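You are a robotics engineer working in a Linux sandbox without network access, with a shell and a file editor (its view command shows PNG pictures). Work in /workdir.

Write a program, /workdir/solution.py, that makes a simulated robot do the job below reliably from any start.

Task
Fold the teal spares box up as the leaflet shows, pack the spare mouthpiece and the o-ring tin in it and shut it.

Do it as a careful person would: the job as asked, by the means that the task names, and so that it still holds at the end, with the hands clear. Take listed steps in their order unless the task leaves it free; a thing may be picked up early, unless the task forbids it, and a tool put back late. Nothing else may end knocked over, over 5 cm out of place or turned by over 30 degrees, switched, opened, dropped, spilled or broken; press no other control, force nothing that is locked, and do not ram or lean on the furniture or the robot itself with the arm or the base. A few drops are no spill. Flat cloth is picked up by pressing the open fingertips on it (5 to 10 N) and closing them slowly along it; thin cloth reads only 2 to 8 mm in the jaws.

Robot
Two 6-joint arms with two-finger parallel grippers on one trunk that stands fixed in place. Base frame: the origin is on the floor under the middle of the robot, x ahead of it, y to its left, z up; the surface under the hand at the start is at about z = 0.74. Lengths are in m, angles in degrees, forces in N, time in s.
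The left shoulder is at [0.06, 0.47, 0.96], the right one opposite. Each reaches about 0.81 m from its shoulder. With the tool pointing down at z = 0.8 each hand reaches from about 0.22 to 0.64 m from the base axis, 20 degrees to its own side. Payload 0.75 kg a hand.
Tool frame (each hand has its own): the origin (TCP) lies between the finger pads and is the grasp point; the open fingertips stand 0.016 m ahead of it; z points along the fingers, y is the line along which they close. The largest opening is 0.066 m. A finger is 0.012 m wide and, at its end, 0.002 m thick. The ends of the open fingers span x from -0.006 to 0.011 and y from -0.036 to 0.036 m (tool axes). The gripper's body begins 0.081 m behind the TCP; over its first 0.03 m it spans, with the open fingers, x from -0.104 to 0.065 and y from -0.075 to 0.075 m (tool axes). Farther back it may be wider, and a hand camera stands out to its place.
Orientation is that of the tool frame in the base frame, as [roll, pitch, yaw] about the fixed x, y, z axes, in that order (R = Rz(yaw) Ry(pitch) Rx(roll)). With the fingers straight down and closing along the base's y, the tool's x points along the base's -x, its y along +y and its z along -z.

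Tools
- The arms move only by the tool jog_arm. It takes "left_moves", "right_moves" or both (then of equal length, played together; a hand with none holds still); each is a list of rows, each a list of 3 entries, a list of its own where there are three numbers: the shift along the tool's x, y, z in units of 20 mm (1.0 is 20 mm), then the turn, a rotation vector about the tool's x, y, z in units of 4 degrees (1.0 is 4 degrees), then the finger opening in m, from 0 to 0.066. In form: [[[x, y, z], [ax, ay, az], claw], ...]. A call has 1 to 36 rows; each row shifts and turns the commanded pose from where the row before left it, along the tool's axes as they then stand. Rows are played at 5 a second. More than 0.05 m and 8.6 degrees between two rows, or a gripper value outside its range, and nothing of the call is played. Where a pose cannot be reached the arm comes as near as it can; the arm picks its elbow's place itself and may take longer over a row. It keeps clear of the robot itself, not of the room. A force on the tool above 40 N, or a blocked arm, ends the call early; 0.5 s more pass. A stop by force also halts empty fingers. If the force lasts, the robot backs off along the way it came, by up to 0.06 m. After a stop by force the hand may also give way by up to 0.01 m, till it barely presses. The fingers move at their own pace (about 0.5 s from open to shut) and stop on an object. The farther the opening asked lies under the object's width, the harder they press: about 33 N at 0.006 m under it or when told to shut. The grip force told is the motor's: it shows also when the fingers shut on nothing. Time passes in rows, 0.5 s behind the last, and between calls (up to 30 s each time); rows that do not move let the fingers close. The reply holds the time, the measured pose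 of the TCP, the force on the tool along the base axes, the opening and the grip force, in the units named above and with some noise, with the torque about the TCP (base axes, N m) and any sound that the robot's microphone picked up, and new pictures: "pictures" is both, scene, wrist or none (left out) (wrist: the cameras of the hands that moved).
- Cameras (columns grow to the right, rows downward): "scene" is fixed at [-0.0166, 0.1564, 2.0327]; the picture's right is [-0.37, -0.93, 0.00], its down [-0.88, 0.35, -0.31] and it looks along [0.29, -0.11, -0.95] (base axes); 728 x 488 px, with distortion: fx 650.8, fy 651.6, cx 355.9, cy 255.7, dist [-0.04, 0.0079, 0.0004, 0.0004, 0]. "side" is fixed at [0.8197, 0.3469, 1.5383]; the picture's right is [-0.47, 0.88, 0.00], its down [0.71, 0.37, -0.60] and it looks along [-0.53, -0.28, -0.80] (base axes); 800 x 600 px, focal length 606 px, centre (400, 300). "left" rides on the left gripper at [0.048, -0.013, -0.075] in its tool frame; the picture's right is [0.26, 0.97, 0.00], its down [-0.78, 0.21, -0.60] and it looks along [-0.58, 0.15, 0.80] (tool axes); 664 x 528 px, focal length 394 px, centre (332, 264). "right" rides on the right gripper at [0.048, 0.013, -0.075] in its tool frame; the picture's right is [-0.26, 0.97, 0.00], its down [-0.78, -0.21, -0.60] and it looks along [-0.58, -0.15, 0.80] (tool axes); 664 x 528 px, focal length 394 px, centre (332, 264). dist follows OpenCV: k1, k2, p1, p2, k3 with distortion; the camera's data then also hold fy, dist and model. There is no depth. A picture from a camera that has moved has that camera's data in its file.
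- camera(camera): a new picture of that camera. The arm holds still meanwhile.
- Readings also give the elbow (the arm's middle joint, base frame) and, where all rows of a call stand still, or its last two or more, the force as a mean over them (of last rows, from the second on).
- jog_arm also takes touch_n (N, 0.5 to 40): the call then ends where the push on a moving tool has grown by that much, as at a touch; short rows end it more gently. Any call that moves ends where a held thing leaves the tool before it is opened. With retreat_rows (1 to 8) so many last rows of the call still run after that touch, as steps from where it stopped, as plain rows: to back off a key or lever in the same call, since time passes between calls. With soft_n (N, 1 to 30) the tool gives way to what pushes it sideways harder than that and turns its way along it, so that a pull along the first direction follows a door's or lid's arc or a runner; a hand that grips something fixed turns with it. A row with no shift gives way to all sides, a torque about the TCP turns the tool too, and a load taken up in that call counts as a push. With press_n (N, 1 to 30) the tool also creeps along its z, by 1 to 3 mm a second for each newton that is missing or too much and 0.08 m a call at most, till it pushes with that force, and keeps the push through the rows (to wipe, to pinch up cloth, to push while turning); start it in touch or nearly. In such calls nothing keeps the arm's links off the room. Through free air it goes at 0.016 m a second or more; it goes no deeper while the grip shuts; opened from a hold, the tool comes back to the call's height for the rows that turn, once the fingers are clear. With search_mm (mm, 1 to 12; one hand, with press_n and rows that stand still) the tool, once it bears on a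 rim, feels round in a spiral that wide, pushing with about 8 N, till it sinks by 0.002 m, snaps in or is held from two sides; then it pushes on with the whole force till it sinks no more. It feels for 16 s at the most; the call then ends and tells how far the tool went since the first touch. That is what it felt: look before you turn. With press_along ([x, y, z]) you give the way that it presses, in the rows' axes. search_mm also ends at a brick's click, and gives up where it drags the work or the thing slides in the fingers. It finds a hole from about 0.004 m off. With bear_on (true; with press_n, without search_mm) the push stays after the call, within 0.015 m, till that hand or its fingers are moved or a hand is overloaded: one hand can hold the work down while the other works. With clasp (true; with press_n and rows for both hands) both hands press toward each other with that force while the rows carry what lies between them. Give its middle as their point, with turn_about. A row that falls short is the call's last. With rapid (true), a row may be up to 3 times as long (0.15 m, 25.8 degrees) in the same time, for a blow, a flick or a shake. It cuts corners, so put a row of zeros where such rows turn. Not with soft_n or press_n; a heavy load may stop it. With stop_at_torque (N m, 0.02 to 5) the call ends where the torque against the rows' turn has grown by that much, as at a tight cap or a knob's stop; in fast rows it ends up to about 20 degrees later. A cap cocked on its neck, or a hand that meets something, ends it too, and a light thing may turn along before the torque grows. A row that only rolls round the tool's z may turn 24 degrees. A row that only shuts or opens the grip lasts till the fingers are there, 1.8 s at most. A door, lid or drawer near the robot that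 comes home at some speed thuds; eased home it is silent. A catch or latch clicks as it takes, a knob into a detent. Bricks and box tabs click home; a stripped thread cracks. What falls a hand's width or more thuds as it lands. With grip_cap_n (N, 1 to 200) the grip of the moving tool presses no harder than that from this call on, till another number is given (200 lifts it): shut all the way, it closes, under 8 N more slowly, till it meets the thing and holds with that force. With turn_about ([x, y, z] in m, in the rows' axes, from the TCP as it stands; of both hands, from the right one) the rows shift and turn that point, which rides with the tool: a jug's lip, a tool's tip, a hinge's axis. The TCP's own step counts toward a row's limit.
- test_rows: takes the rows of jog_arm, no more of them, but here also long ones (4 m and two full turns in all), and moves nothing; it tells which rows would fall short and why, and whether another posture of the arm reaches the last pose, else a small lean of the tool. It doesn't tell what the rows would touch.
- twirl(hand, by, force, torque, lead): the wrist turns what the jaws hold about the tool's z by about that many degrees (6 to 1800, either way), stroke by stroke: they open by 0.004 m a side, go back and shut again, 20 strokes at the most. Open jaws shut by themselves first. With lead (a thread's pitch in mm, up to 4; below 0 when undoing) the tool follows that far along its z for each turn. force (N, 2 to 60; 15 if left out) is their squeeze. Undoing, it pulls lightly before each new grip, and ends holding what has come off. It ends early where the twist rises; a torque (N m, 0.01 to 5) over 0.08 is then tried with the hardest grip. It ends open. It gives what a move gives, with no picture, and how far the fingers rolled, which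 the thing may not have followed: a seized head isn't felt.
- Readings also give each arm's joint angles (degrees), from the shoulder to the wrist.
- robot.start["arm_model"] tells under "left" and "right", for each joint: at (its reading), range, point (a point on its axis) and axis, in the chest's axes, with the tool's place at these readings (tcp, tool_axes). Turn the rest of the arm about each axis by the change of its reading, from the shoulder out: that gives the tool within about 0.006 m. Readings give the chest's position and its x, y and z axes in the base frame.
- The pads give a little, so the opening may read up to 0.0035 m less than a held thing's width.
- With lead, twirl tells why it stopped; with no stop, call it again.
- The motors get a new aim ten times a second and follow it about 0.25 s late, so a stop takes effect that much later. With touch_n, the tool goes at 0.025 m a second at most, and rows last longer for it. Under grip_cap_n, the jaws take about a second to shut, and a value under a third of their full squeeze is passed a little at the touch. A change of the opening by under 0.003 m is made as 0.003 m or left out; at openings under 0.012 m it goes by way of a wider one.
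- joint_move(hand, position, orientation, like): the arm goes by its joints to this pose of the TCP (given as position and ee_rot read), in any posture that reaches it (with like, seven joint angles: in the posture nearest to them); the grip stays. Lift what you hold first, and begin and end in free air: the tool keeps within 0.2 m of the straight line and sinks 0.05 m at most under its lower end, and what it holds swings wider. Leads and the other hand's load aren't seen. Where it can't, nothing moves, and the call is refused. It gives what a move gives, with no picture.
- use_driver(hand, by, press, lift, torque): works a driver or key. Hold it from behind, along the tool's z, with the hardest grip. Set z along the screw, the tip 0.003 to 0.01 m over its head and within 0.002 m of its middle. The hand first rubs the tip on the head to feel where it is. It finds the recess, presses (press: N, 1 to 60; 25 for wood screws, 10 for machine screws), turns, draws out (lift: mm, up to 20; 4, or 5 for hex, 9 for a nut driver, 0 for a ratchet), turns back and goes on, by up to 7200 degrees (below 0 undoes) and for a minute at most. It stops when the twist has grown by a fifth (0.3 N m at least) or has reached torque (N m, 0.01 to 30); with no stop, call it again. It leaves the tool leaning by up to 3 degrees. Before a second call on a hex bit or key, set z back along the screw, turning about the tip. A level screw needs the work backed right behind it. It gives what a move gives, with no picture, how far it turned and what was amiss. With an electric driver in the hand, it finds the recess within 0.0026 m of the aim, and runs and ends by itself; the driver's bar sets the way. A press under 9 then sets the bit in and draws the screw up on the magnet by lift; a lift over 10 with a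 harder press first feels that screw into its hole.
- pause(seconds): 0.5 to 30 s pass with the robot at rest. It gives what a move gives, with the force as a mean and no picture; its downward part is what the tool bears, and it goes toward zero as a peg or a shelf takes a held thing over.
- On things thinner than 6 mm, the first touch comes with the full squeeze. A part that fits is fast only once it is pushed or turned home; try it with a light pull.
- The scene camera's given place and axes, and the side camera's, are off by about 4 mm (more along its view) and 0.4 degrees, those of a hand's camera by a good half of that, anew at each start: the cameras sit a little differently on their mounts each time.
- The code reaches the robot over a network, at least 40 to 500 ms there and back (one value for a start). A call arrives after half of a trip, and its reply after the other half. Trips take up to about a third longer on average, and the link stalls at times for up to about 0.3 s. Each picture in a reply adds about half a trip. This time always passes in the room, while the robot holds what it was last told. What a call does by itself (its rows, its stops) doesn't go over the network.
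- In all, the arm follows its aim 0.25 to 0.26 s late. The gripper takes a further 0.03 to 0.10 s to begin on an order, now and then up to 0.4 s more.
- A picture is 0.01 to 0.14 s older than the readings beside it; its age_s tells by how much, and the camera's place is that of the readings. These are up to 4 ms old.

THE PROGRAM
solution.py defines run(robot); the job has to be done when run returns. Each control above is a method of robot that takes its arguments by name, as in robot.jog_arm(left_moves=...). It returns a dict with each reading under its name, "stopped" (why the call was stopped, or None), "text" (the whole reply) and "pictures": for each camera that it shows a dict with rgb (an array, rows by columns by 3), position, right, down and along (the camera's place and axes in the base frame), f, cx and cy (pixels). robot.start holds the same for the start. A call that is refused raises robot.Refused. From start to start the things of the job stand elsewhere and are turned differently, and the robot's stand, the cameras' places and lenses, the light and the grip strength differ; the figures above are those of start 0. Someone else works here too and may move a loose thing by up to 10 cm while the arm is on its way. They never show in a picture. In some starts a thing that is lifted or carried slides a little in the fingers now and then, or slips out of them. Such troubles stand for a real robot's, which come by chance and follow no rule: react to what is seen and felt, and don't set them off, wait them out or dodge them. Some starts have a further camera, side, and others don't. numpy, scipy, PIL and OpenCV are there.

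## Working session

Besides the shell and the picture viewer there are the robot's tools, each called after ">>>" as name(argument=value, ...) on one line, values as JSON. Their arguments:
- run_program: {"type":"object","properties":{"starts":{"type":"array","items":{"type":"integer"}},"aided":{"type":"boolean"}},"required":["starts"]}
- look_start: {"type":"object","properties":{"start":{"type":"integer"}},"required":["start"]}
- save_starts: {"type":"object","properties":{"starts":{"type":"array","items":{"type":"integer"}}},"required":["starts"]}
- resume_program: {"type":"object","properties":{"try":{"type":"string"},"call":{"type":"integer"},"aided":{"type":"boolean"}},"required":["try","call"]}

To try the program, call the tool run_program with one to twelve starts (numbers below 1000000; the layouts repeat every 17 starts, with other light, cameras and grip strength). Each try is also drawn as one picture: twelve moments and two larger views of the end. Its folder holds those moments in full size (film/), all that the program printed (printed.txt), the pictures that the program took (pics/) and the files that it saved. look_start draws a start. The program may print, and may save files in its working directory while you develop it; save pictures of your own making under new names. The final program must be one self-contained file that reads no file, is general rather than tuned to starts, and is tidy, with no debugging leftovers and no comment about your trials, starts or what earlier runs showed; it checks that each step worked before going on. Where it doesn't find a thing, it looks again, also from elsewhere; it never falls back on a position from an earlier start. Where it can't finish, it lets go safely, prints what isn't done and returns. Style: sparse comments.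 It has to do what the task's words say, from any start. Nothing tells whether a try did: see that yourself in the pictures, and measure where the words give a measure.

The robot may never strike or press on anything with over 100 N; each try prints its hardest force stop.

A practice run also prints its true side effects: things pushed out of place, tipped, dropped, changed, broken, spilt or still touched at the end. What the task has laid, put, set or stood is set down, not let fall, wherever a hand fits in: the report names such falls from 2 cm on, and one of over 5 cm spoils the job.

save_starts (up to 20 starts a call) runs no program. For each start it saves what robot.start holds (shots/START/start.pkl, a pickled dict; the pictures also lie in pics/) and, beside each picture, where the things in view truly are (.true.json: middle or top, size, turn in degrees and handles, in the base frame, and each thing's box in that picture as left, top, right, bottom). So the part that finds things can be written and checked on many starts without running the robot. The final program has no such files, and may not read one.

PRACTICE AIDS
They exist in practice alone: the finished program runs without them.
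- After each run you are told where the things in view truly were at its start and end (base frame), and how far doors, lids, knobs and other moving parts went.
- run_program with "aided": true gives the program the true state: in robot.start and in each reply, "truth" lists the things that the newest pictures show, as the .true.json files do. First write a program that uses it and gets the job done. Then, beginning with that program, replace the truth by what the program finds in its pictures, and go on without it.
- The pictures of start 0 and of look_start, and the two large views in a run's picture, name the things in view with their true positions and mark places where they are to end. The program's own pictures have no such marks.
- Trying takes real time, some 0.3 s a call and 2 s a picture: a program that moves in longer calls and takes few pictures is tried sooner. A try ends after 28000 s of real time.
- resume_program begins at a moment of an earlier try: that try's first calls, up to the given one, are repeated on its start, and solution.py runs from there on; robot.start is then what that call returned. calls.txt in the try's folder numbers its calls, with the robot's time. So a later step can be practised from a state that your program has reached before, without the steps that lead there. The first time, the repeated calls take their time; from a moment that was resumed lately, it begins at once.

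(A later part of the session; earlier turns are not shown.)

```bash
cd /workdir && cat src/c_see.py
```

```text
# ---------------------------------------------------------------- seeing

FINGER = np.array([[-14.0, 36.1, -20], [-1.7, 33, 16], [8.7, 33, 16], [15.8, 49, -20]])
HOUSING = np.array([-80.0, 0.0, -105.0])  # A light-coloured part on top of each hand that may hide an edge.
# An estimate with, for each panel, the counts of edge points that bear it out and that don't.
Fit = namedtuple('Fit', 'x cov agree disagree')


def table_grid(low, high, step, height=0.0):
    xs, ys = (np.arange(a, b, step) for a, b in zip(low, high))
    return np.stack(np.broadcast_arrays(xs[:, None], ys, TABLE + height), -1)


def nudged(camera, change):
    return camera[0] + camera[1] @ change[:3], camera[1] @ spin(change[3:])


class Picture:
    def __init__(self, name, data):
        self.name = name
        self.position = 1000 * np.array(data['position'])
        self.axes = Rotation.from_matrix(np.c_[data['right'], data['down'], data['along']]).as_matrix()
        self.K = np.array([[data['f'], 0, data['cx']], [0, data.get('fy', data['f']), data['cy']], [0, 0, 1.0]])
        self.dist = np.array(data.get('dist', np.zeros(5)), float)
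        colour = np.array(data['rgb'], np.float32)
        self.red, green, blue = np.moveaxis(colour, 2, 0)
        self.tint = green + blue - 2 * self.red
        self.teal = self.tint / (green + blue + 40)
        self.orange = np.minimum(self.red - green, self.red - blue - 20) / (self.red + 20)
        self.light = colour.max(2)
        self.dark = 0.2 * np.percentile(self.light, 85) + 10

    def project(self, camera, points):
        q = (points - camera[0]) @ camera[1]
        x, y = (q[..., i] / np.maximum(q[..., 2], 1.0) for i in (0, 1))
        k1, k2, p1, p2, k3 = self.dist
        r2 = np.minimum(x * x + y * y, 2.0)
        k = 1 + r2 * (k1 + r2 * (k2 + r2 * k3))
        x, y = x * k + 2 * p1 * x * y + p2 * (r2 + 2 * x * x), y * k + p1 * (r2 + 2 * y * y) + 2 * p2 * x * y
        return np.stack([x, y], -1) * np.diag(self.K)[:2] + self.K[:2, 2]

    def across(self, camera, points, ways):
        """The points' pixels and the normals of the lines through them."""
        pixels = self.project(camera, points)
        way = self.project(camera, points + 0.1 * ways) - pixels
        return pixels, np.c_[way[:, 1], -way[:, 0]] / (np.linalg.norm(way, axis=1)[:, None] + 1e-9)

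    def rays(self, camera, pixels):
        flat = cv2.undistortPoints(np.asarray(pixels, float).reshape(-1, 1, 2), self.K, self.dist)[:, 0]
        return np.c_[flat, np.ones(len(flat))] @ camera[1].T

    @staticmethod
    def sample(plane, pixels):
        return map_coordinates(plane, [pixels[..., 1] - 0.5, pixels[..., 0] - 0.5], order=1, cval=np.nan)

    def scan(self, pixels, normals, reach, *planes):
        steps = np.arange(-np.ceil(reach) - 4, np.ceil(reach) + 4.1, 0.5)
        line = pixels[:, None] + steps[None, :, None] * normals[:, None]
        beside = normals[:, None, ::-1] * [2, -2]
        return steps, *(sum(self.sample(plane, line + k * beside) for k in (-1, 0, 1)) / 3 for plane in planes)

    @staticmethod
    def centre(steps, weight, best):
        """The weighted middle of the 6 px around each line's best step."""
        window = best[:, None] + np.arange(2, 14)
        weight = np.clip(np.nan_to_num(np.take_along_axis(weight, window, 1)), 0, None) ** 2
        return (weight * steps[window]).sum(1) / (weight.sum(1) + 1e-9)

    def box_edges(self, pixels, normals, band, reach):
        """How far along each normal the teal ends or, where a band's width is given, a brown cut edge crosses it."""
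        zoom = np.maximum(band / 3, 1)
        steps, teal, light, tint = self.scan(pixels, normals * zoom[:, None], reach.max(),
                                             self.teal, self.light, self.tint)
        before, at, after = teal[:, 2:-14], teal[:, 8:-8], np.maximum(teal[:, 14:-2], teal[:, 16:])
        rim = (before - np.maximum(after, 0)) * (light[:, 16:] > 1.8 * self.dark) * (after < 0.15)
        flanks = np.minimum(teal[:, :-16], teal[:, 16:])
        cut = 1.5 * (flanks - at) * (flanks > 0.2)
        strength = np.nan_to_num(np.where(band[:, None] > 0, cut, rim)) * (light[:, 2:-14] > 0.7 * self.dark)
        far = abs(steps[8:-8]) * (zoom / reach)[:, None]
        strength[far > 1] = 0
        best = (strength * (1 - 0.3 * far)).argmax(1)
        floor = np.take_along_axis(teal, best[:, None] + [0, 16], 1).min(1)[:, None]
        offset = np.where(band > 0, self.centre(steps, floor - teal, best),
                          self.centre(steps + 0.25, -np.diff(tint), best))
        middle = len(steps) // 2
        visible = ((teal > 0.2) | (light > 2.2 * self.dark))[:, [middle - 8, middle + 8]].all(1)
        return offset * zoom, strength.max(1) > 0.2, visible & ((band == 0) | (band > 2))

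    def mount_error(self, mount):
        """How a hand's camera sits off its mount, from the outlines of the open fingers; None if they don't show."""
        points, ways = np.array([(a + t * (b - a), s * unit(b - a)) for s in (1, -1)
                                 for a, b in zip(FINGER[:-1] * [1, s, 1], FINGER[1:] * [1, s, 1])
                                 for t in np.linspace(0.2, 0.85, 8)]).transpose(1, 0, 2)
        change = np.zeros(6)
        for reach in (28, 12, 5, 3):
            pixels, normals = self.across(nudged(mount, change), points, ways)
            steps, light = self.scan(pixels, normals, reach, self.light)
            rise = np.nan_to_num((light[:, 12:-4] - light[:, 4:-12]) / (light[:, 4:-12] + 30))
            found = rise.max(1) > 0.5
            edges = pixels + self.centre(steps + 0.25, np.diff(light), rise.argmax(1))[:, None] * normals

            def misses(change):
                miss = ((self.project(nudged(mount, change), points) - edges) * normals).sum(1)
                return np.r_[miss * found, change / [4, 4, 4, 0.4, 0.4, 0.4]]

            change = least_squares(misses, change, loss='soft_l1').x
        return change if (abs(misses(change)[:-6][found]) < 1).sum() > 0.75 * len(points) else None

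    def find_mouthpiece(self, camera, low, high):
        """The orange lump's middle and the heading of its line of symmetry, toward the narrow end."""
        grid = table_grid(low, high, 1.0, 10.0)
        mask = np.nan_to_num(self.sample(self.orange, self.project(camera, grid))) > 0.25
        count, labels, stats, middles = cv2.connectedComponentsWithStats(mask.astype(np.uint8))
        lumps = [i for i in range(1, count) if 600 < stats[i, 4] < 2400 and max(stats[i, 2:4]) < 70]
        if not lumps:
            return None
        lump = max(lumps, key=lambda i: stats[i, 4])
        middle, cells = middles[lump][::-1], np.argwhere(labels == lump)

        def symmetry(heading):
            normal = np.array([-sin(heading), cos(heading)])
            mirrored = cells - 2 * np.outer((cells - middle) @ normal, normal)
            return map_coordinates((labels == lump) * 1.0, mirrored.T, order=1).sum()

        heading = max(range(-90, 90, 4), key=symmetry)
        along, across = ((cells - middle) @ turn(Z, heading)[:2, :2]).T
        return np.r_[grid[0, 0, :2] + middle, heading + 180 * (along @ across ** 2 > 0)]

    def find_tin(self, camera, low, high):
        """The middle of a light disc of the tin's size."""
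        grid = table_grid(low, high, 1.0, 17.0)
        view = self.sample(self.red, self.project(camera, grid))
        slope = np.nan_to_num(np.gradient(cv2.GaussianBlur(np.log(view + 20), (0, 0), 1.0)))
        slope /= np.hypot(*slope) + 0.012
        score = 0
        for angle in range(0, 360, 10):
            outward = np.array([cos(angle), sin(angle)])
            fit = abs(np.tensordot(outward, slope, 1)) - abs(np.tensordot(outward[::-1] * [-1, 1], slope, 1))
            score = score + np.roll(fit, -np.round(22.3 * outward).astype(int), (0, 1)) / 36
        score *= cv2.blur((view > 2.2 * self.dark).astype(np.float32), (31, 31)) > 0.75
        best = np.unravel_index(score.argmax(), score.shape)
        return np.r_[grid[best][:2], 0] if score[best] > 0.5 else None


class Tracker:
    """One Gaussian estimate of the box's place and hinges and of the errors of the arms and cameras."""

    def __init__(self, motion):
        self.arms = motion.arms
        spread = [5.0, 5.0, 2.0] + [0.3] * len(HINGES)
        self.errors, self.mounts, self.carried = {}, {}, {}
        for hand, arm in self.arms.items():
            self.errors[hand] = slice(len(spread), len(spread) + 12)
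            spread += [1.0, 0.7, 0.7, 3.0, 3.0, 3.0] + [2.5] * 3 + [4.0] * 3
            start = Picture(hand, motion.robot.start['pictures'][hand])
            self.carried[hand] = (start.position - arm.read.p) @ arm.read.R, arm.read.R.T @ start.axes
        for name in HANDS + ('scene',):
            self.mounts[name] = slice(len(spread), len(spread) + 6)
            spread += [0.3, 0.3, 0.3, 0.1, 0.1, 0.1] if name in HANDS else [3.0, 3.0, 5.0, 0.4, 0.4, 0.4]
        self.x, self.cov = np.zeros(len(spread)), np.diag(np.square(spread))
        self.unfitted, self.locked = set(HANDS), {'top'}
        for hand, arm in self.arms.items():
            arm.error = self.x[self.errors[hand]]
            self.fit_mount(Picture(hand, motion.robot.start['pictures'][hand]))

    def fit_mount(self, picture):
        if picture.name in self.unfitted and self.arms[picture.name].read.gap > OPEN - 1:
            change = picture.mount_error(self.carried[picture.name])
            if change is not None:
                self.x[self.mounts[picture.name]] = change
                self.unfitted.remove(picture.name)

    def __getitem__(self, hinge):
        return self.x[3 + HINGES.index(hinge)]

    @property
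    def place(self):
        return self.x[:3].copy()

    def set(self, index, value, spread):
        self.x[index] = value
        self.cov[index, :] = self.cov[:, index] = 0
        self.cov[index, index] = spread ** 2

    def expect(self, angles, spread=8.0):
        for hinge, angle in angles.items():
            self.set(3 + HINGES.index(hinge), angle, spread)

    def lock(self, angles):
        self.expect(angles, 0.5)
        self.locked.update(angles)

    def moved_to(self, place, spread=5.0):
        for index, value in enumerate(place):
            self.set(index, value, spread * (1, 1, 0.4)[index])

    def age(self):
        drift = np.zeros(len(self.x))
        drift[3:SHAPE] = [0.75 * (h not in self.locked) for h in HINGES]
        for errors in self.errors.values():
            drift[errors] = [0.02] * 3 + [0.1] * 3 + [0.05] * 3 + [0.2] * 3
        self.cov += np.diag(drift ** 2)

    def camera(self, picture, x=None):
        x = self.x if x is None else x
        p, R = picture.position, picture.axes
        if picture.name in HANDS:
            arm, (offset, axes) = self.arms[picture.name], self.carried[picture.name]
            p, R = arm.true_pose(arm.inverse(p - R @ axes.T @ offset, R @ axes.T), x[self.errors[picture.name]])
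            p, R = p + R @ offset, R @ axes
        return nudged((p, R), x[self.mounts[picture.name]])

    def search(self, pictures, span):
        """Puts the box where its shape covers most teal and least else."""
        step, half = 4.0, 76
        grid = table_grid((STAND, -600), (750, 600), step)
        views = []
        for picture in pictures:
            camera = self.camera(picture)
            teal, light = (picture.sample(plane, picture.project(camera, grid))
                           for plane in (picture.teal, picture.light))
            views.append((camera[0], np.where(teal > 0.2, 1, -1 * (light > 2.2 * picture.dark)).astype(np.float32)))
        best, middle = (-np.inf, None), np.r_[self.x[:2], TABLE]
        for yaw in self.x[2] + np.arange(-span, span, 3):
            placed, score = placements(np.r_[middle[:2], yaw, self.x[3:SHAPE]]), 0
            for eye, evidence in views:
                mask = np.zeros((2 * half + 1,) * 2, np.float32)
                for panel, R, t in zip(PANELS.values(), *placed):
                    rays = panel.outline @ R.T + t - eye
                    shadow = eye + rays * (TABLE - eye[2]) / np.minimum(rays[:, 2:], -20) - middle
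                    cv2.fillConvexPoly(mask, np.round(shadow[:, 1::-1] / step + half).astype(np.int32), 1)
                kernel = 2 * mask - cv2.dilate(mask, np.ones((9, 9)))
                score = score + cv2.filter2D(evidence, -1, kernel, borderType=cv2.BORDER_CONSTANT)
            cell = np.unravel_index(score.argmax(), score.shape)
            best = max(best, (score[cell], (*grid[cell][:2], yaw)))
        self.moved_to(best[1])

    def edges(self, picture, camera, shape):
        """The rim points that should show: against the background or, as cut edges, against the box itself."""
        placed = placements(shape)
        R, t = (m[RIM_OWNER] for m in placed)
        points, ways = np.einsum('nij,nj->ni', R, RIM) + t, np.einsum('nij,nj->ni', R, RIM_WAY)
        pixels, normals = picture.across(camera, points, ways)
        depth = np.maximum((points - camera[0]) @ camera[1][:, 2], 1)
        scale = np.maximum(picture.K[0, 0] / depth, 1.0)
        hits = np.array([first_hit(placed, camera[0], picture.rays(camera, pixels + k * scale[:, None] * normals))
                         for k in (-5.4, -3, -0.9, 0.9, 3, 5.4)])
        covered = np.isfinite(hits)
        normals[covered[3]] *= -1
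        rim = (covered[1:3].all(0) & ~covered[3:].any(0)) | (covered[3:5].all(0) & ~covered[:3].any(0))
        face = R[:, :, 2] * CARD / 2
        band = abs(((picture.project(camera, points + face) - pixels) * normals).sum(1)) * 2
        inner = RIM_CUT & covered[1:5].all(0) & (hits[2:4].min(0) > depth - 3) & (hits[2:4].max(0) > depth + 8)
        inner &= (band > 1.2) & ((np.cross(ways, face) * (camera[0] - points)).sum(1) > 0)
        facing = (R[:, :, 2] * (camera[0] - points)).sum(1)
        rim &= (abs(facing) * 50 * picture.K[0, 0] > 8 * depth ** 2) | (band > 2)
        keep = (rim | inner) & (depth > 25) & (points[:, 0] > STAND)
        keep &= (abs(pixels / picture.red.shape[::-1] - 0.5) < 0.49).all(1)
        sight = (points - camera[0]) / np.linalg.norm(points - camera[0], axis=1)[:, None]
        for arm in self.arms.values():
            housing = arm.read.p + arm.read.R @ HOUSING - camera[0]
            keep &= (np.linalg.norm(np.cross(sight, housing), axis=1) > 40) | (sight @ housing < 0)
        toward = (np.sign(facing) * rim)[:, None]
        pixels = picture.project(camera, points + toward * face)
        return [a[keep] for a in (RIM_OWNER, RIM + toward * Z * CARD / 2, pixels, normals, band * inner, scale)]

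    def linearise(self, picture, z):
        """The edges, and how they move with the estimate and with this picture's own wobble (the last six of z)."""
        def view(z):
            return nudged(self.camera(picture, z), z[-6:])

        def points(z):
            R, t = placements(z[:SHAPE])
            return np.einsum('nij,nj->ni', R[owner], local) + t[owner]

        camera, index, eps = view(z), np.arange(len(z)), 0.01
        owner, local, pixels, normals, band, scale = self.edges(picture, camera, z[:SHAPE])
        J, world = np.zeros((len(owner), len(z))), points(z)
        here = picture.project(camera, world)
        for i in np.r_[:SHAPE, index[self.errors.get(picture.name, slice(0))], index[self.mounts[picture.name]],
                       index[-6:]]:
            other = z + eps * (index == i)
            there = picture.project(camera, points(other)) if i < SHAPE else picture.project(view(other), world)
            J[:, i] = ((there - here) * normals).sum(1) / eps
        return owner, pixels, normals, band, scale, J

    def fit(self, pictures):
        n = len(self.x)
        wobbles = np.concatenate([[0.5] * 3 + [0.15] * 3 if p.name in HANDS else [0.2] * 3 + [0.02] * 3
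                                  for p in pictures])
        prior = np.diag(np.r_[np.zeros(n), wobbles ** 2])
        prior[:n, :n] = self.cov
        stiffness, mean = np.linalg.inv(prior), np.r_[self.x, np.zeros(len(wobbles))]
        z = mean.copy()
        for limit in (60, 40, 25, 15, 10, 6, 4, 3):
            parts = [(np.zeros((0, len(z))), [], [], [], np.zeros(0, int), np.zeros(0, bool), np.zeros(0, bool))]
            for k, picture in enumerate(pictures):
                own = np.r_[:n, n + 6 * k:n + 6 * k + 6]
                owner, pixels, normals, band, scale, J = self.linearise(picture, z[own])
                if len(J):
                    spread = np.sqrt(((J @ prior[np.ix_(own, own)]) * J).sum(1))
                    reach = np.maximum(np.clip(3 * spread + 2, 3, limit), 1.2 * scale)
                    miss, found, visible = picture.box_edges(pixels, normals, band, reach)
                    parts.append((J @ np.eye(len(z))[own], miss, reach, scale, owner, found, visible))
            J, miss, reach, scale, owner, found, visible = map(np.concatenate, zip(*parts))
            step, noise = np.zeros(len(z)), np.maximum(reach / 4, 0.8)
            for _ in range(4):
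                weight = found / (noise ** 2 + (miss - J @ step) ** 2) * noise / (noise + abs(miss - J @ step) / 2)
                total = stiffness + (J.T * weight) @ J
                step = np.linalg.solve(total, J.T @ (weight * miss) + stiffness @ (mean - z))
            z += step
        agree = found & (abs(miss - J @ step) < np.maximum(1.5, 0.75 * scale))
        counts = (np.bincount(owner[chosen], minlength=len(PANELS)) for chosen in (agree, visible & ~agree))
        return Fit(z[:n], np.linalg.inv(total)[:n, :n], *counts)

    def supposing(self, pictures, angles, shift):
        """The fit if the hinges stand near these angles and the box has slid by about that much."""
        x, cov = self.x.copy(), self.cov.copy()
        self.cov[:3, :3] += np.diag(np.square([shift, shift, shift / 2]))
        self.expect(angles)
        fit = self.fit(pictures)
        self.x[:], self.cov = x, cov
        return fit

    def update(self, pictures, outcomes=()):
        """Keeps the outcome (hinge angles) that fits best, with the box moved as little as need be.

        The last outcome is the likeliest; another has to fit clearly better."""
        for picture in pictures:
            self.fit_mount(picture)
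        self.age()
        trials = []
        for shift, handicap in ((1.0, 0), (4.0, 8), (15.0, 16)):
            for angles in outcomes or [{}]:
                fit = self.supposing(pictures, angles, shift)
                likely = 8 if outcomes and angles is outcomes[-1] else 0
                trials.append((fit.agree.sum() - fit.disagree.sum() + likely - handicap, fit, angles, shift))
            _, best, angles, shift = max(trials, key=lambda trial: trial[0])
            if best.disagree.sum() < 0.2 * best.agree.sum():
                break
        for i, hinge in enumerate(HINGES, 1):
            if outcomes and hinge not in self.locked and best.disagree[i] > max(best.agree[i], 10):
                for other in [{**angles, hinge: best.x[2 + i] + change} for change in (-36, -18, 18, 36)]:
                    fit = self.supposing(pictures, other, shift)
                    if fit.agree.sum() > best.agree.sum() + 12 and fit.disagree.sum() < best.disagree.sum():
                        best, angles = fit, other
        if best.agree.sum() < max(20, 2 * best.disagree.sum()):
            return False
        self.x[:], self.cov = best.x, best.cov
        for arm in self.arms.values():
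            arm.goal = Pose(*arm.true_pose(arm.joints), *arm.goal[2:])
        return True
```

```bash
cd /workdir && cat src/d_bench.py
```

```text
# ---------------------------------------------------------------- moving and looking round the box

TUBE = 29.0


def shifted(pose, shift, gap=None):
    return Pose(pose.p + shift, pose.R, pose.gap if gap is None else gap)


def from_above(point, heading, gap):
    return tip(point, aim(heading, 90), gap)


class Bench(Motion):
    """Poses are given in the frame of the box, as far as it is known."""

    def __init__(self, robot):
        super().__init__(robot)
        self.box = Tracker(self)
        self.items, self.off_centre = {}, np.zeros(3)

    def world(self, pose, place=None):
        x, y, yaw = self.box.place if place is None else place
        Q = turn(Z, yaw)
        return Pose(Q @ pose.p + [x, y, TABLE], Q @ pose.R, pose.gap, Q @ pose.push)

    def go(self, step=25.0, rows=1, **ways):
        self.move(step, rows, **{h: [self.world(p) for p in ([w] if isinstance(w, Pose) else w)]
                                 for h, w in ways.items()})

    def fly(self, **poses):
        self.swing(**{h: self.world(p) for h, p in poses.items()})

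    def rise(self, *hands, height=105):
        """Takes the push off the hands and lifts them straight up, above the box's walls."""
        arms = [self.arms[h] for h in hands]
        self.move(**{arm.name: [shifted(arm.goal, 0), arm.raised(arm.goal, height)] for arm in arms})

    def approach(self, **poses):
        """Comes to the poses from above and looks once more before anything is touched."""
        self.rise(*poses)
        self.fly(**{h: shifted(p, max(105 - p.p[2], 0) * Z) for h, p in poses.items()})
        self.go(**poses)
        self.check(*[h for h, p in poses.items() if p.gap > 0] or ['scene'])

    def hold_down(self, hand, pose):
        self.go(**{hand: shifted(pose, 4 * Z)})
        self.go(4, **{hand: [shifted(pose, 0), pose]})

    def let_go(self, tries=3):
        """Opens both hands a little and takes them up and away from the box."""
        try:
            for hand, arm in self.arms.items():
                self.move(**{hand: shifted(arm.goal, 0)})
                self.grip(hand, min(max(arm.read.gap, arm.goal.gap) + 22, OPEN))
                if arm.goal.p[2] < TABLE + 200:
                    self.move(**{hand: shifted(arm.goal, 20 * Z - 45 * arm.goal.R[:, 2])})
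            self.rise(*HANDS, height=200)
        except Failed:
            if tries > 1:
                return self.let_go(tries - 1)
            for hand, arm in self.arms.items():
                self.place(hand, arm.raised(arm.goal._replace(R=aim(-90 * arm.side, 75)), 260))

    def stand_back(self):
        """Leaves the fixed camera a free view."""
        self.rise(*HANDS, height=220)
        self.swing(**{h: tip([360, 470 * arm.side, 1000], aim(0, 70), OPEN) for h, arm in self.arms.items()})

    def overlook(self):
        self.rise(*HANDS, height=220)
        self.swing(**{h: tip([360, 200 * arm.side, 980], aim(-90 * arm.side, 75), OPEN)
                      for h, arm in self.arms.items()})

    def watch(self):
        """Both hands' cameras look at the box from their sides."""
        self.rise(*HANDS, height=130)
        heights = {'left': 140 + 2.5 * min(self.box['back'], 30), 'right': 140}
        place = np.clip(self.box.place, [270, -125, -35], [480, 105, 35])
        self.swing(**{h: self.world(tip([0, arm.side * heights[h], heights[h]], aim(-90 * arm.side, 62), OPEN), place)
                      for h, arm in self.arms.items()})

    def picture(self, camera):
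        return Picture(camera, self.robot.camera(camera=camera)['pictures'][camera])

    def look(self, *cameras, outcomes=(), span=45):
        """Updates the estimate; if the pictures don't fit, all cameras seek the box anew, turned within the span."""
        pictures = {camera: self.picture(camera) for camera in cameras}
        if span < 180 and self.box.update(list(pictures.values()), outcomes):
            return
        pictures = {camera: pictures.get(camera) or self.picture(camera) for camera in (*HANDS, 'scene')}
        before = self.box.place
        self.box.search(pictures.values() if span == 180 else [pictures['scene']], span)
        if not self.box.update(list(pictures.values()), outcomes):
            self.box.moved_to(before)
            raise Failed('the box was not recognised')

    def look_round(self, *stands, **how):
        """Looks from one stand after another until the box is recognised."""
        for stand in stands:
            try:
                stand()
                return self.look(*HANDS, 'scene', **how)
            except Failed as trouble:
                print('Looking again: %s.' % trouble)
        raise Failed('the box was not found')

    def check(self, *cameras):
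        before = self.box.place
        self.look(*cameras)
        if (abs(self.box.place - before) > [20, 20, 8]).any():
            raise Failed('the box has moved')

    def survey(self, count=4):
        """Views of the flat blank from several sides tell how each arm truly stands."""
        views = [([0, 70, 140], 62, 0), ([30, 40, 80], 80, 90), ([-40, 30, 70], 50, -10), ([0, 70, 90], 42, 90)]
        self.watch()
        for hand, arm in self.arms.items():
            middle = np.r_[np.clip(self.box.place[:2], [340, -60], [400, 60]), TABLE]
            for point, dip, roll in views[:count] + views[:1]:
                R = aim(-90 * arm.side, dip, -roll * arm.side)
                self.swing(**{hand: tip(middle + np.multiply(point, [1, arm.side, 1]), R, OPEN)})
                self.look(hand)
            self.watch()

    def spot(self, item, camera, near=None):
        picture = self.picture(camera)
        window = ((220, -520), (640, 560)) if near is None else (near[:2] - 100, near[:2] + 100)
        finder = picture.find_tin if item == 'tin' else picture.find_mouthpiece
        return finder(self.box.camera(picture), *window)

    def sightings(self, item):
        """Where it was seen last, where the fixed camera sees it, and then where the hands' cameras do."""
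        yield self.items.pop(item, None)
        self.stand_back()
        yield self.spot(item, 'scene')
        for hand, arm in self.arms.items():
            for y in (380, 230, 80):
                self.stand_back()
                self.swing(**{hand: from_above([280, y * arm.side, TABLE + 230], 0, OPEN)})
                place = self.spot(item, hand)
                self.stand_back()
                yield place

    def hover(self, item, hand, place, height):
        heading = place[2] % 180 - 180 * (hand == 'left') if item == 'mouthpiece' else 0
        self.swing(**{hand: from_above([*place[:2], TABLE + height], heading, OPEN)})
        return heading

    def pick(self, item):
        """Takes the item from above; gives the hand that holds it."""
        for place in self.sightings(item):
            if place is None:
                continue
            hand = 'left' if place[1] > self.box.place[1] else 'right'
            self.rise(hand, height=220 if self.box['back'] > 15 else 120)
            for height in (130, 70):
                self.hover(item, hand, place, height)
                place = self.spot(item, hand, place)
                if place is None:
                    break
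            else:
                self.items[item] = place
                self.grasp(item, hand, place)
                return hand
        raise Failed('the %s was not found' % item)

    def grasp(self, item, hand, place):
        """The mouthpiece is taken across its tube; on the wider flange it would roll out of the jaws."""
        heading = self.hover(item, hand, place, 55)
        offsets, gap = ((12, 16), 54) if item == 'mouthpiece' else ((0,), 62)
        for offset in offsets:
            shift = offset * turn(Z, place[2]) @ X
            pose = from_above(np.r_[place[:2], TABLE + 3.5] + shift, heading, gap)
            self.move(12, **{hand: [shifted(self.arms[hand].goal, 0, gap), shifted(pose, 35 * Z), pose]})
            self.off_centre = shift @ pose.R
            if self.grip(hand, 0, 16) < TUBE + 5 or offset == offsets[-1]:
                break
            self.grip(hand, gap)
        if self.arms[hand].read.gap < EMPTY:
            raise Failed('the %s was missed' % item)

    def carry(self, item, hand, pose, height):
        """Sets the held item down at the pose, by way of the given height, and looks where it lies."""
        arm = self.arms[hand]
        self.items[item] = None
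        start, width, pose = arm.goal, arm.read.gap, shifted(pose, pose.R @ self.off_centre)
        way = [arm.raised(p, height) for p in (start, between(start, pose, 0.5), pose)]
        try:
            for target in way + [arm.raised(pose, min(height, 90)), shifted(pose, 22 * Z)]:
                self.move(15, **{hand: target})
                if arm.read.gap < EMPTY:
                    raise Failed('the %s slipped from the fingers' % item)
            # A thing that has rolled over in the jaws hangs lower.
            self.move(8, **{hand: shifted(pose, np.clip(width - arm.read.gap, 0, 13) * Z)})
        except Failed:
            if arm.read.gap >= EMPTY:
                self.move(15, **{hand: [arm.raised(arm.goal, height), way[0], start]})
            raise
        self.grip(hand, min(arm.read.gap + 12, OPEN))
        self.rise(hand, height=90)
        self.grip(hand, OPEN)
        self.items[item] = self.spot(item, hand, pose.p)
```

```bash
cd /workdir && cat src/e_job.py
```

```text
# ---------------------------------------------------------------- the job

HOME = np.array([345.0, -10.0, 0.0])
LID_DOWN, LID_UP = HOME - [0, 30, 0], HOME + [0, 40, 0]
FRONT_GRIP = tip([8, -57.3, 34], turn(Y, -45) @ aim(90, 91, 90), push=-6 * Z)
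ITEMS = ('mouthpiece', 'tin')


def rising(angle):
    return np.array([0.0, cos(angle), sin(angle)])


def level_tip(side, d, w, inward=0.0, up=0.0, dip=83, gap=0.0, finger=1):
    """A fingertip (1: the lower, -1: the upper) with its edge along u, d toward that hand's side of the box."""
    return tip([0, side * d, w], aim(-90 * side, dip, -90 * side), gap, side * finger, push=(0, -side * inward, up))


def side_tip(s, d, w, inward=0.0, up=0.0, gap=OPEN):
    """The corner of the outer fingertip, d toward a side wall."""
    R = turn(Y, 7 * s) @ aim(-90 * s, 50)
    return tip([s * d, s * 40, w], R, gap, 1, CORNER, (-s * inward, 0, up))


def swept(at, hinge, radius, angle, inward, along, **more):
    """The fingertip on an arc round a hinge; it pushes toward the hinge and along the arc."""
    c, s = cos(angle), sin(angle)
    return at(hinge + radius * c, radius * s - 0.8, inward * c + along * s, along * c - inward * s, **more)


def pressing(u, v, heading, dip=50, against=(0, 0)):
    return tip([u, v, CARD - 1], aim(heading, dip), across=CORNER, push=(*against, -13))


def overbend(angle, wanted, usual):
    """Card springs back, so a fold is taken beyond its aim; farther if the usual amount just fell short."""
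    return usual + 1.2 * (wanted - angle) * (angle > wanted - 14)


def flap_grip(back, lid, flap, gap=0.0, depth=18, off=0):
    return on('flap', tip([0, 271.7 - depth, off], aim(-90, 0, -90), gap), back=back, lid=lid, flap=flap)


def flap_grips(start, end):
    return [flap_grip(*angles) for angles in np.linspace(start, end, 2 + int(max(abs(np.subtract(end, start))) / 7))]


class Job(Bench):
    def __init__(self, robot):
        super().__init__(robot)
        self.pressed, self.gripping, self.taken = 0, False, 30.0

    def until(self, what, done, act, outcomes=(), tries=3):
        """Repeats an action until the pictures show that it has worked."""
        for _ in range(tries):
            if done():
                return
            try:
                self.look(*act(), 'scene', outcomes=[{}, *outcomes])
            except Failed as trouble:
                print('%s: %s' % (what, trouble))
                self.let_go()
                self.gripping = False
                self.look_round(self.watch, self.stand_back, self.overlook, outcomes=[*outcomes, {}])
        if not done():
            raise Failed('could not ' + what)

    def lies_at(self, place, within=12):
        return (abs(self.box.place - place) < within * np.array([1, 1, 5 / 12])).all()

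    def begin(self):
        self.look_round(self.stand_back, self.overlook, span=180)
        self.items = {item: self.spot(item, 'scene') for item in ITEMS}
        self.survey(2)

    def clear_way(self):
        """Sets the two spares aside if they lie where the blank or the hands will go."""
        for item, x in zip(ITEMS, (390, 330)):
            seen = self.spot(item, 'scene')
            if seen is not None:
                self.items[item] = seen

            def aside():
                return self.items.get(item) is not None and not -262 < self.items[item][1] < 300

            def move_it():
                hand = self.pick(item)
                goal = self.arms[hand].goal
                place = [x, 325 if hand == 'left' else -278, goal.p[2] - 0.5]
                self.carry(item, hand, goal._replace(p=np.array(place)), 45)
                return hand,

            self.until('set the %s aside' % item, aside, move_it, tries=4)

    def drag(self, target):
        """Slides the open blank under two fingertips."""
        def stage():
            self.watch()
            start = self.box.place
            change = (target - start) / max(1, abs(target[2] - start[2]) / 60)
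            ways = {}
            for hand, arm in self.arms.items():
                offset = np.clip(370 - start[0], -40, 40) * X + turn(Z, -change[2] / 2) @ Y * 80 * arm.side
                points = [turn(Z, t * change[2]) @ offset + np.r_[(start + t * change)[:2], TABLE + CARD - 1]
                          for t in np.linspace(0, 1, 2 + int(max(abs(change) / [6, 6, 2])))]
                pushes = [-6 * Z] + [3.5 * unit(b - a) - 6 * Z for a, b in zip(points, points[1:])]
                ways[hand] = [tip(p, aim(-90 * arm.side, 62), across=CORNER, push=f) for p, f in zip(points, pushes)]
            self.swing(**{h: shifted(way[0], 85 * Z) for h, way in ways.items()})
            self.check('scene')
            self.move(**{h: shifted(way[0], 5 * Z) for h, way in ways.items()})
            self.move(8, **{h: [shifted(way[0], 0), way[0]] for h, way in ways.items()})
            self.move(**ways)
            lags = {h: (way[-1].p - self.arms[h].here().p) * [1, 1, 0] for h, way in ways.items()}
            self.move(4, **{h: way[-1]._replace(p=way[-1].p + np.clip(lags[h], -15, 15)) for h, way in ways.items()})
            self.box.moved_to(start + change, 8.0)
            self.watch()
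            return HANDS

        self.until('slide the blank into reach', lambda: self.lies_at(target), stage, tries=5)

    def pry(self, hand, at, edge, *lifts):
        """Lands a fingertip beside a flat edge, slides it against it and lifts the edge by friction.

        Each lift but the last is held for a while; the gap that it leaves lets the fingertip in farther."""
        for lift in lifts:
            self.go(**{hand: [at(edge + 9, 15), at(edge + 5.5, 3)]})
            self.go(2, 2, **{hand: [at(edge + 4.5, 0), at(edge + 4.5, -0.5, 0, -5)]})
            self.go(2, 2, **{hand: [at(edge, -0.5, 5, -5), at(edge, -0.5, 7.5, -5)]})
            self.go(6, **{hand: lift})
            if lift is not lifts[-1]:
                self.wait(8)
                self.go(3, **{hand: [lift[-2], shifted(lift[-3], 0)]})

    def fold_side(self, s, place):
        """A side wall has to lean inward a little; else its ear gives way when the front wall is rolled over it."""
        (hand, other), name = HANDS[::s], named('side', s)
        at, hold = partial(side_tip, s), pressing(-39 * s, 38 * s, 90 * s, 53, (4 * s, 0))

        def get_ready(d, w):
            self.drag(place)
            self.approach(**{hand: at(d, w), other: shifted(hold, 30 * Z)})
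            self.hold_down(other, hold)

        def lift_edge():
            get_ready(145, 40)
            self.pry(hand, at, 135, [swept(at, 81, 54, a, 4.5, 1 + a / 20) for a in range(0, 33, 4)])
            self.go(**{hand: [at(135, 34), at(147, 34)]})
            self.rise(other, height=50)
            return hand,

        def fold():
            angle = self.box[name]
            top = min(overbend(angle, 91, 147), 156)
            way = [swept(at, 81, 42, a, 0, 2, gap=np.interp(a, [80, 110], [OPEN, 35])) for a in np.linspace(84, top, 7)]
            if angle < 45:
                get_ready(145, 40)
                self.go(**{hand: [at(143, 10), at(141, 2)]})
                way[:0] = [at(139, -0.5), at(132, -0.5, 2)] + [at(79 + 54 * cos(a), 54 * sin(a) - 11, 2, 1.5)
                                                                for a in range(22, 71, 12)]
            else:
                get_ready(115, 85)
                way[:0] = [at(115, 42)]
            self.go(**{hand: way})
            self.wait(10)
            self.go(**{hand: [swept(at, 81, 42, 115, 0, 0, gap=45), at(81, 42), at(105, 42), at(105, 85)]})
            self.watch()
            return HANDS

        self.until('lift a side wall', lambda: self.box[name] > 2.5, lift_edge, [{name: 8}], tries=8)
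        self.until('fold a side wall', lambda: self.box[name] > 87.5, fold,
                   [{name: a, named('front ear', s): -12, named('back ear', s): -12} for a in (25, 55, 90)], tries=5)

    def fold_ear(self, s, end):
        (hand, other), name = HANDS[::end], named('back ear' if end > 0 else 'front ear', s)
        hold = pressing(0, -140 * end, 90 * end)

        def grip(a, gap=0.0, w=37):
            lean = 37 * cos(min(self.box[named('side', s)], 91))
            return from_above([s * (81 + lean - 31 * sin(a)), end * (57.2 + 31 * cos(a)), w], s * end * (a - 90), gap)

        def fold():
            self.drag(HOME)
            self.approach(**{hand: grip(max(self.box[name], -6), 42, 85), other: shifted(hold, 30 * Z)})
            angle = max(self.box[name], -6)
            top = overbend(angle, 88, 150)
            self.hold_down(other, hold)
            self.go(**{hand: [grip(angle, 42, 65), grip(angle, 42)]})
            self.grip(hand, 0)
            self.go(**{hand: [grip(a) for a in np.linspace(angle, top, 15)]})
            self.wait(8)
            self.go(**{hand: [grip(a) for a in np.linspace(top, 88, 7)]})
            self.grip(hand, 30)
            self.watch()
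            return HANDS

        self.until('fold an ear', lambda: self.box[name] > 83, fold, [{name: 45}, {name: 86}], tries=4)

    def fold_front(self):
        at, hold = partial(level_tip, -1), pressing(0, 47, -90, 48)
        edge = partial(at, gap=OPEN)
        closed = {'front': 90, 'top': 90, 'inner': 90}

        def lift_edge():
            self.drag(HOME)
            self.approach(right=edge(182, 50), left=shifted(hold, 80 * Z))
            self.hold_down('left', hold._replace(push=hold.push - 4 * Y))
            lift = [swept(edge, 116, 55.5, a, 4, 0.6 + a / 60) for a in range(0, 56, 5)]
            self.pry('right', edge, 171.5, lift[:6], lift)
            self.go(right=[edge(165, 52), edge(200, 60)])
            self.rise('left')
            return 'right',

        def roll():
            self.drag(HOME)
            self.approach(right=at(190, 50, dip=48), left=shifted(hold, 80 * Z))
            self.hold_down('left', hold)
            if self.box['front'] < 25:
                self.go(right=at(180, 4, dip=48))
                self.go(10, right=[at(d, w, dip=dip) for d, w, dip in (
                    (165, 3, 48), (158, 26, 44), (146, 48, 40), (128, 70, 38), (100, 85, 38), (75, 90, 38))])
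                self.go(right=at(120, 75, dip=38))
            self.go(right=at(150, 40, dip=38))
            self.go(10, right=[at(125, 28, dip=37), at(100, 30, dip=35), at(82, 36.5, 1, 0.5, 32),
                               at(74, 40, 2, 0.5, 30), at(66, 42, 2.5, 0, 30)])
            self.go(rows=3, right=at(71, 42, 2, 0, 28, 28))
            # The lower finger backs the front wall. The upper one rolls the inner wall over, from the crease
            # outward, so that the first of the two creases bends first.
            self.go(6, 3, right=[at(*row, finger=-1) for row in (
                (48, 68, 3, -1, 32, 30), (37, 64, 3, -2, 47, 35), (28, 54, 2, -3, 67, 37),
                (25, 39, 1, -3, 84, 37), (31, 23, 0, -3, 93, 32), (40, 13, -1, -3, 97, 25))])
            self.wait(6)
            self.go(rows=8, right=at(59, 15, 0, -1, 97))
            self.grip('right', 0)
            for force in (12, 17, 21, 24, 27):
                if self.clicks < 2:
                    self.go(rows=3, right=at(59, 15, 0, -force, 97))
            self.go(right=at(59, 14, 0, -3, 97))
            self.grip('right', 26)
            self.go(right=at(70, 90, dip=90, gap=26), left=[pressing(0, 49, -90, 45)._replace(push=0 * Z),
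                                                           shifted(hold, [0, 15, 90])])
            self.watch()
            return HANDS

        def press_home():
            top = from_above([0, -56, 55.5], 90, 0)
            self.approach(right=shifted(top, 35 * Z))
            self.go(right=shifted(top, 4 * Z))
            for force in (6, 15, 22)[:2 + (self.clicks < 2)]:
                self.go(3, 3, right=top._replace(push=-force * Z))
            self.watch()
            self.pressed += 1
            return HANDS

        def latch():
            if self.box['front'] > 84:
                return press_home()
            self.clicks = self.pressed = 0
            return roll()

        self.clear_way()
        self.until('lift the front wall', lambda: sum(self.box[h] for h in closed) > 8, lift_edge,
                   [{'front': 0, 'top': 10, 'inner': 8}], tries=8)
        self.until('latch the front wall', lambda: self.box['front'] > 84 and self.pressed > (self.clicks < 2), latch,
                   [{'front': 30, 'top': 11, 'inner': 8}, {'front': 50, 'top': 50, 'inner': 55}, closed],
                   tries=8)
        self.box.lock({**closed, **{named(part, s): 90 for part in ('side', 'front ear') for s in (1, -1)}})

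    def slide(self, target, **poses):
        """The right hand takes the box by its front wall and slides it; the left may go along."""
        if not self.gripping:
            self.approach(right=shifted(FRONT_GRIP, 55 * Z, 30))
            self.go(right=shifted(FRONT_GRIP, 0, 30))
            self.gripping = 3 < self.grip('right', 0) < 12
            if not self.gripping:
                raise Failed('the front wall was missed')
        if not self.lies_at(target):
            poses['right'] = FRONT_GRIP._replace(push=-Z)
            self.move(**{h: [self.world(p, place) for place in np.linspace(self.box.place, target, 10)]
                         for h, p in poses.items()})
            self.box.moved_to(target)
        self.go(right=FRONT_GRIP)

    def lid_angles(self):
        return [self.box[h] for h in ('back', 'lid', 'flap')]

    def pinch_flap(self):
        self.approach(left=flap_grip(*self.lid_angles(), 44, -35))
        self.go(left=[flap_grip(*self.lid_angles(), 44, depth) for depth in (-15, 18)])
        self.grip('left', 0)
        return self.lid_angles()

    def leave_flap(self, *angles):
        self.grip('left', 36)
        self.go(left=flap_grip(*angles, 36, -30))
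        return 'left',

    def get_under_lid(self):
        at = partial(level_tip, 1, gap=50)
        self.slide(LID_DOWN)
        self.approach(left=at(282, 60))
        if flap_grip(*self.lid_angles(), depth=-16).p[2] > 8:
            self.go(left=[at(284, 30, dip=54), at(278, 1.5, dip=54)])
            self.go(6, left=[at(262, 1.5, dip=54), at(255, 12, dip=47), at(250, 32, dip=36), at(246, 53, dip=28)])
        else:
            lift = [swept(at, 113.7, r, a, push, 1, dip=dip) for a, r, push, dip in (
                (1, 158, 4, 83), (2, 158, 4, 83), (3, 158, 4, 82), (4, 157.5, 4, 80), (7, 157, 4, 70), (10, 156, 4, 57),
                (13, 155, 4, 45), (16, 153, 3, 37), (19, 149, 1.5, 31), (22, 143, 0, 28))]
            self.pry('left', at, 271.7, [swept(at, 113.7, 158, a, 4, 1) for a in range(1, 12, 2)], lift)
        self.look('left', 'scene', outcomes=[{}, {'back': 12, 'lid': 10, 'flap': 4}])
        if self.box['back'] + self.box['lid'] < 14:
            self.go(left=at(284, 58, dip=50))
            return None
        self.go(6, left=flap_grip(12, 10, 8, 30, off=13))
        self.go(rows=4, left=flap_grip(12, 10, 8))
        return 12, 10, 8

    def raise_back(self):
        self.slide(self.box.place)
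        angles = self.pinch_flap() if self.box['back'] + self.box['lid'] > 25 else self.get_under_lid()
        if angles is None:
            return 'left',
        self.go(left=flap_grips(angles, (50, 18, 0)))
        self.slide(LID_UP, left=flap_grip(50, 18, 0))
        self.go(left=flap_grips((50, 18, 0), (84, 25, -10)))
        self.wait(6)
        self.go(left=flap_grips((84, 25, -10), (54, 60, 0)))
        self.wait(6)
        self.go(left=flap_grips((54, 60, 0), (50, 28, 0)))
        return self.leave_flap(50, 28, 0)

    def stand_lid(self):
        self.until('raise the back wall', lambda: self.box['back'] > 30 and sum(self.lid_angles()[:2]) > 60,
                   self.raise_back, [{'back': 20, 'lid': 5, 'flap': 0}, {'back': 45, 'lid': 25, 'flap': 0}], tries=8)

    def fold_wing(self, s):
        name = named('wing', s)

        def grip(a, gap=0.0, out=0):
            pose = tip([s * 115.5, 191.7, 0], aim(-90 - 15 * s, 0, -90 * s), gap)
            return on(name, shifted(pose, -out * pose.R[:, 2]), back=self.box['back'], lid=self.box['lid'], **{name: a})

        def fold():
            self.stand_lid()
            self.slide(LID_UP)
            self.approach(left=grip(self.box[name], 44, 95))
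            angle = self.box[name]
            top = overbend(angle, 88, 153)
            self.go(left=[grip(angle, 44, 70), grip(angle, 44)])
            self.grip('left', 0)
            self.go(left=[grip(a) for a in np.linspace(angle, top, 16)])
            self.wait(8)
            self.go(left=[grip(a) for a in np.linspace(top, 95, 7)])
            self.grip('left', 26)
            self.go(left=[grip(95, 26, 95), shifted(grip(95, 26, 95), [0, 70, 15]),
                          tip([0, 270, 200], aim(-90, 62), OPEN)])
            return 'left',

        self.until('fold a wing', lambda: self.box[name] > 72, fold, [{name: 45}, {name: 90}], tries=4)

    def fold_flap(self):
        """The flap is creased only so far that it still presses on the front wall and keeps the lid shut."""
        self.slide(LID_UP)
        angles = self.pinch_flap()
        top = overbend(angles[2], 58, 108)
        self.go(left=flap_grips(angles, (20, 9, top)))
        self.wait(7)
        self.go(left=flap_grips((20, 9, top), (54, 12, 60)))
        self.wait(2)
        self.go(left=flap_grips((54, 12, 60), (40, 15, 62)))
        return self.leave_flap(40, 15, 62)

    def fold_lid(self):
        self.clear_way()
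        self.stand_lid()
        for s in (1, -1):
            self.fold_wing(s)
        self.until('fold the flap', lambda: self.box['flap'] > 50, self.fold_flap,
                   [{'back': 32, 'lid': 22, 'flap': a} for a in (30, 60)])
        self.move(left=shifted(self.arms['left'].goal, 30 * Z))
        self.bring_home()

    def bring_home(self):
        def slide_it():
            self.slide(HOME)
            self.go(right=shifted(FRONT_GRIP, 0))
            self.grip('right', 30)
            self.gripping = False
            self.watch()
            return HANDS

        self.until('slide the box into reach', lambda: self.lies_at(HOME, 25) and not self.gripping, slide_it)

    def in_box(self, item):
        """The item's u and v; infinite if it has been lost from sight."""
        if self.items.get(item) is None:
            return np.full(2, np.inf)
        return (turn(Z, -self.box.place[2]) @ (self.items[item] - self.box.place))[:2]

    def nudge(self, item):
        """Slides a thing that has fallen against a wall away from it; the jaws close along that wall."""
        u, v = self.in_box(item)
        if abs(u) - 52 > -24 - v:
            pose, shift = from_above([np.clip(u, -62, 62), np.clip(v, -7, 10), 9], 0, 56), -np.sign(u) * 25 * X
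        else:
            pose, shift = from_above([np.clip(u, -32, 32), max(v, -37), 9], 90, 56), 28 * Y
        self.fly(right=shifted(pose, 70 * Z))
        self.go(6, right=pose)
        width = self.grip('right', 0, 12)
        self.go(4, right=[shifted(pose, way, 0) for way in (3 * Z, 3 * Z + shift, shift)])
        self.grip('right', min(width + 8, 56))
        self.rise('right')
        self.box.moved_to(self.box.place, 10.0)

    def pack(self, item):
        def inside():
            return (abs(self.in_box(item)) < [81, 50]).all()

        def clear():
            """Out of the way of the wings and the flap."""
            u, v = self.in_box(item)
            return abs(u) < 52 and v > -24

        def look_in():
            self.rise('right')
            self.fly(right=from_above([0, -45, 160], 90, OPEN))
            self.items[item] = self.spot(item, 'right', self.box.place)

        def put_in():
            self.watch()
            self.check(*HANDS)
            self.bring_home()
            if self.items.get(item) is None:
                look_in()
                if inside():
                    return 'right',
                self.watch()
            u = -np.copysign(np.clip(58 - abs(self.taken), 30, 48), self.taken)
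            pose = from_above([u, 3, CARD + 3], 0, 0)
            hand = self.pick(item)
            self.carry(item, hand, self.world(pose), 210 if hand == 'left' else 90)
            return hand,

        def make_room():
            self.watch()
            look_in()
            if inside() and not clear():
                self.nudge(item)
                look_in()
            return 'right',

        self.until('pack the ' + item, inside, put_in, tries=6)
        try:
            self.until('move the %s off the wall' % item, clear, make_room, tries=4)
        except Failed as trouble:
            print('Going on: %s.' % trouble)
        self.taken = np.nan_to_num(self.in_box(item)[0], posinf=-30.0)
        self.rise('left', height=215)

    def shut(self, bend):
        """The left hand rolls the lid forward; the right steadies the box and bends the flap in by that angle."""
        hinge = np.array([0, 59.7, CARD / 2])

        def lid_tips(back, lid, on_lid=0.0, on_back=0.0):
            # The fingers stay high enough for the gripper's body to clear the table.
            radius = max(40, (54 - 54 * sin(back)) / sin(min(back + lid, 90)))
            upper = hinge + 54 * rising(back) + radius * rising(back + lid) + 1.2 * rising(back + lid - 90)
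            span = upper - hinge - [0, 1.2, 41]
            dip, gap = max(np.degrees(np.arctan2(-span[1], span[2])), 22), np.linalg.norm(span)
            if back < 90:
                dip, gap = 22, np.clip(upper[2] - 38, 0, 50)
            return tip(upper, aim(-90, dip, -90), gap, -1, push=on_lid * rising(back + lid + 90) - on_back * Y)

        def right_tips(v, w, push=0 * Z):
            return tip([0, v, w], aim(90, 38), 50, push=push)

        def on_flap(lid, flap, push=0.0, radius=24, off=0):
            point = hinge + 54 * Z + 111.8 * rising(90 + lid) + radius * rising(90 + lid + flap)
            return right_tips(*(point + (2 + off) * rising(lid + flap))[1:], push * rising(180 + lid + flap))

        self.watch()
        if self.box['back'] + self.box['lid'] < 120:
            self.bring_home()
        self.fly(right=right_tips(-110, 100), left=shifted(lid_tips(*self.lid_angles()[:2]), [0, 135, 70]))
        self.check(*HANDS)
        back, lid, flap = self.lid_angles()
        start = shifted(lid_tips(back, lid), 25 * Y)
        self.go(right=[right_tips(-80, 44), right_tips(-62.5, 44)], left=[shifted(start, 60 * Y), start])
        self.go(left=[lid_tips(*row) for row in np.linspace((back, lid, 0), (90, 34, 1.5), 9)],
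                right=right_tips(-62.5, 44, 1.5 * Y))
        self.go(left=[lid_tips(90, a, 2, 2) for a in range(36, 57, 5)], right=right_tips(-62.5, 44, 3 * Y))
        self.go(left=lid_tips(90, 56, 2), right=[right_tips(-95, 50), right_tips(-100, 95), on_flap(56, flap, off=10)])
        self.go(left=lid_tips(90, 56, 1.5, 2),
                right=[on_flap(56, a, (a - flap) / 13) for a in np.linspace(flap, bend, 7)])
        tuck = [(60, 1, 24), (64, 1, 24), (68, 0, 23), (72, -2, 22), (75, -4, 21)]
        self.go(rows=2, left=[lid_tips(90, a, 4, 2) for a, _, _ in tuck],
                right=[on_flap(a, bend + more, (bend - 60) / 13, radius) for a, more, radius in tuck])
        self.go(left=lid_tips(90, 76, 4), right=[right_tips(-75, 74), right_tips(-80, 44), right_tips(-62.5, 44)])
        self.go(left=[lid_tips(90, a, 4, 2) for a in (79, 83, 87, 90)] + [lid_tips(90, 90, 8, 2)],
                right=right_tips(-62.5, 44, 2 * Y))
        self.wait(8)
        self.go(left=[shifted(lid_tips(90, 90), shift) for shift in (0, [0, 10, 8], [0, 40, 70])],
                right=[right_tips(-62.5, 44), right_tips(-70, 44), right_tips(-110, 90)])
        self.watch()
        self.wait(5)
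        return HANDS

    def steps(self):
        def sides():
            # Turned like this, the blank leaves room for a hand beside either side wall.
            place = np.array([np.clip(self.box.place[0], 338, 375), -15, 25])
            self.drag(place)
            self.survey()
            for s in (1, -1):
                self.fold_side(s, place)

        def ears():
            for end in (-1, 1):
                for s in (1, -1):
                    self.fold_ear(s, end)

        def shut():
            bends = iter((107, 113, 118, 122))
            self.until('shut the lid', lambda: sum(self.lid_angles()[:2]) > 172, lambda: self.shut(next(bends)),
                       [{'back': 55, 'lid': 50, 'flap': 62}, {'back': 80, 'lid': 75, 'flap': 85},
                        {'back': 89, 'lid': 91, 'flap': 88}], tries=4)

        return [('find the box', self.begin), ('make room', self.clear_way), ('fold the side walls', sides),
                ('fold the ears', ears), ('latch the front wall', self.fold_front),
                ('fold the back wall, wings and flap', self.fold_lid),
                *(('pack the ' + item, partial(self.pack, item)) for item in ITEMS), ('shut the lid', shut)]


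def run(robot):
    job = Job(robot)
    steps = job.steps()
    try:
        while steps:
            steps[0][1]()
            del steps[0]
        print('The box is folded, packed and shut.')
    except (Failed, robot.Refused) as trouble:
        print('Stopped: %s. Not done: %s.' % (trouble, '; '.join(what for what, _ in steps)))
        try:
            job.let_go()
        except (Failed, robot.Refused) as trouble:
            print('The hands could not be taken clear: %s.' % trouble)
```

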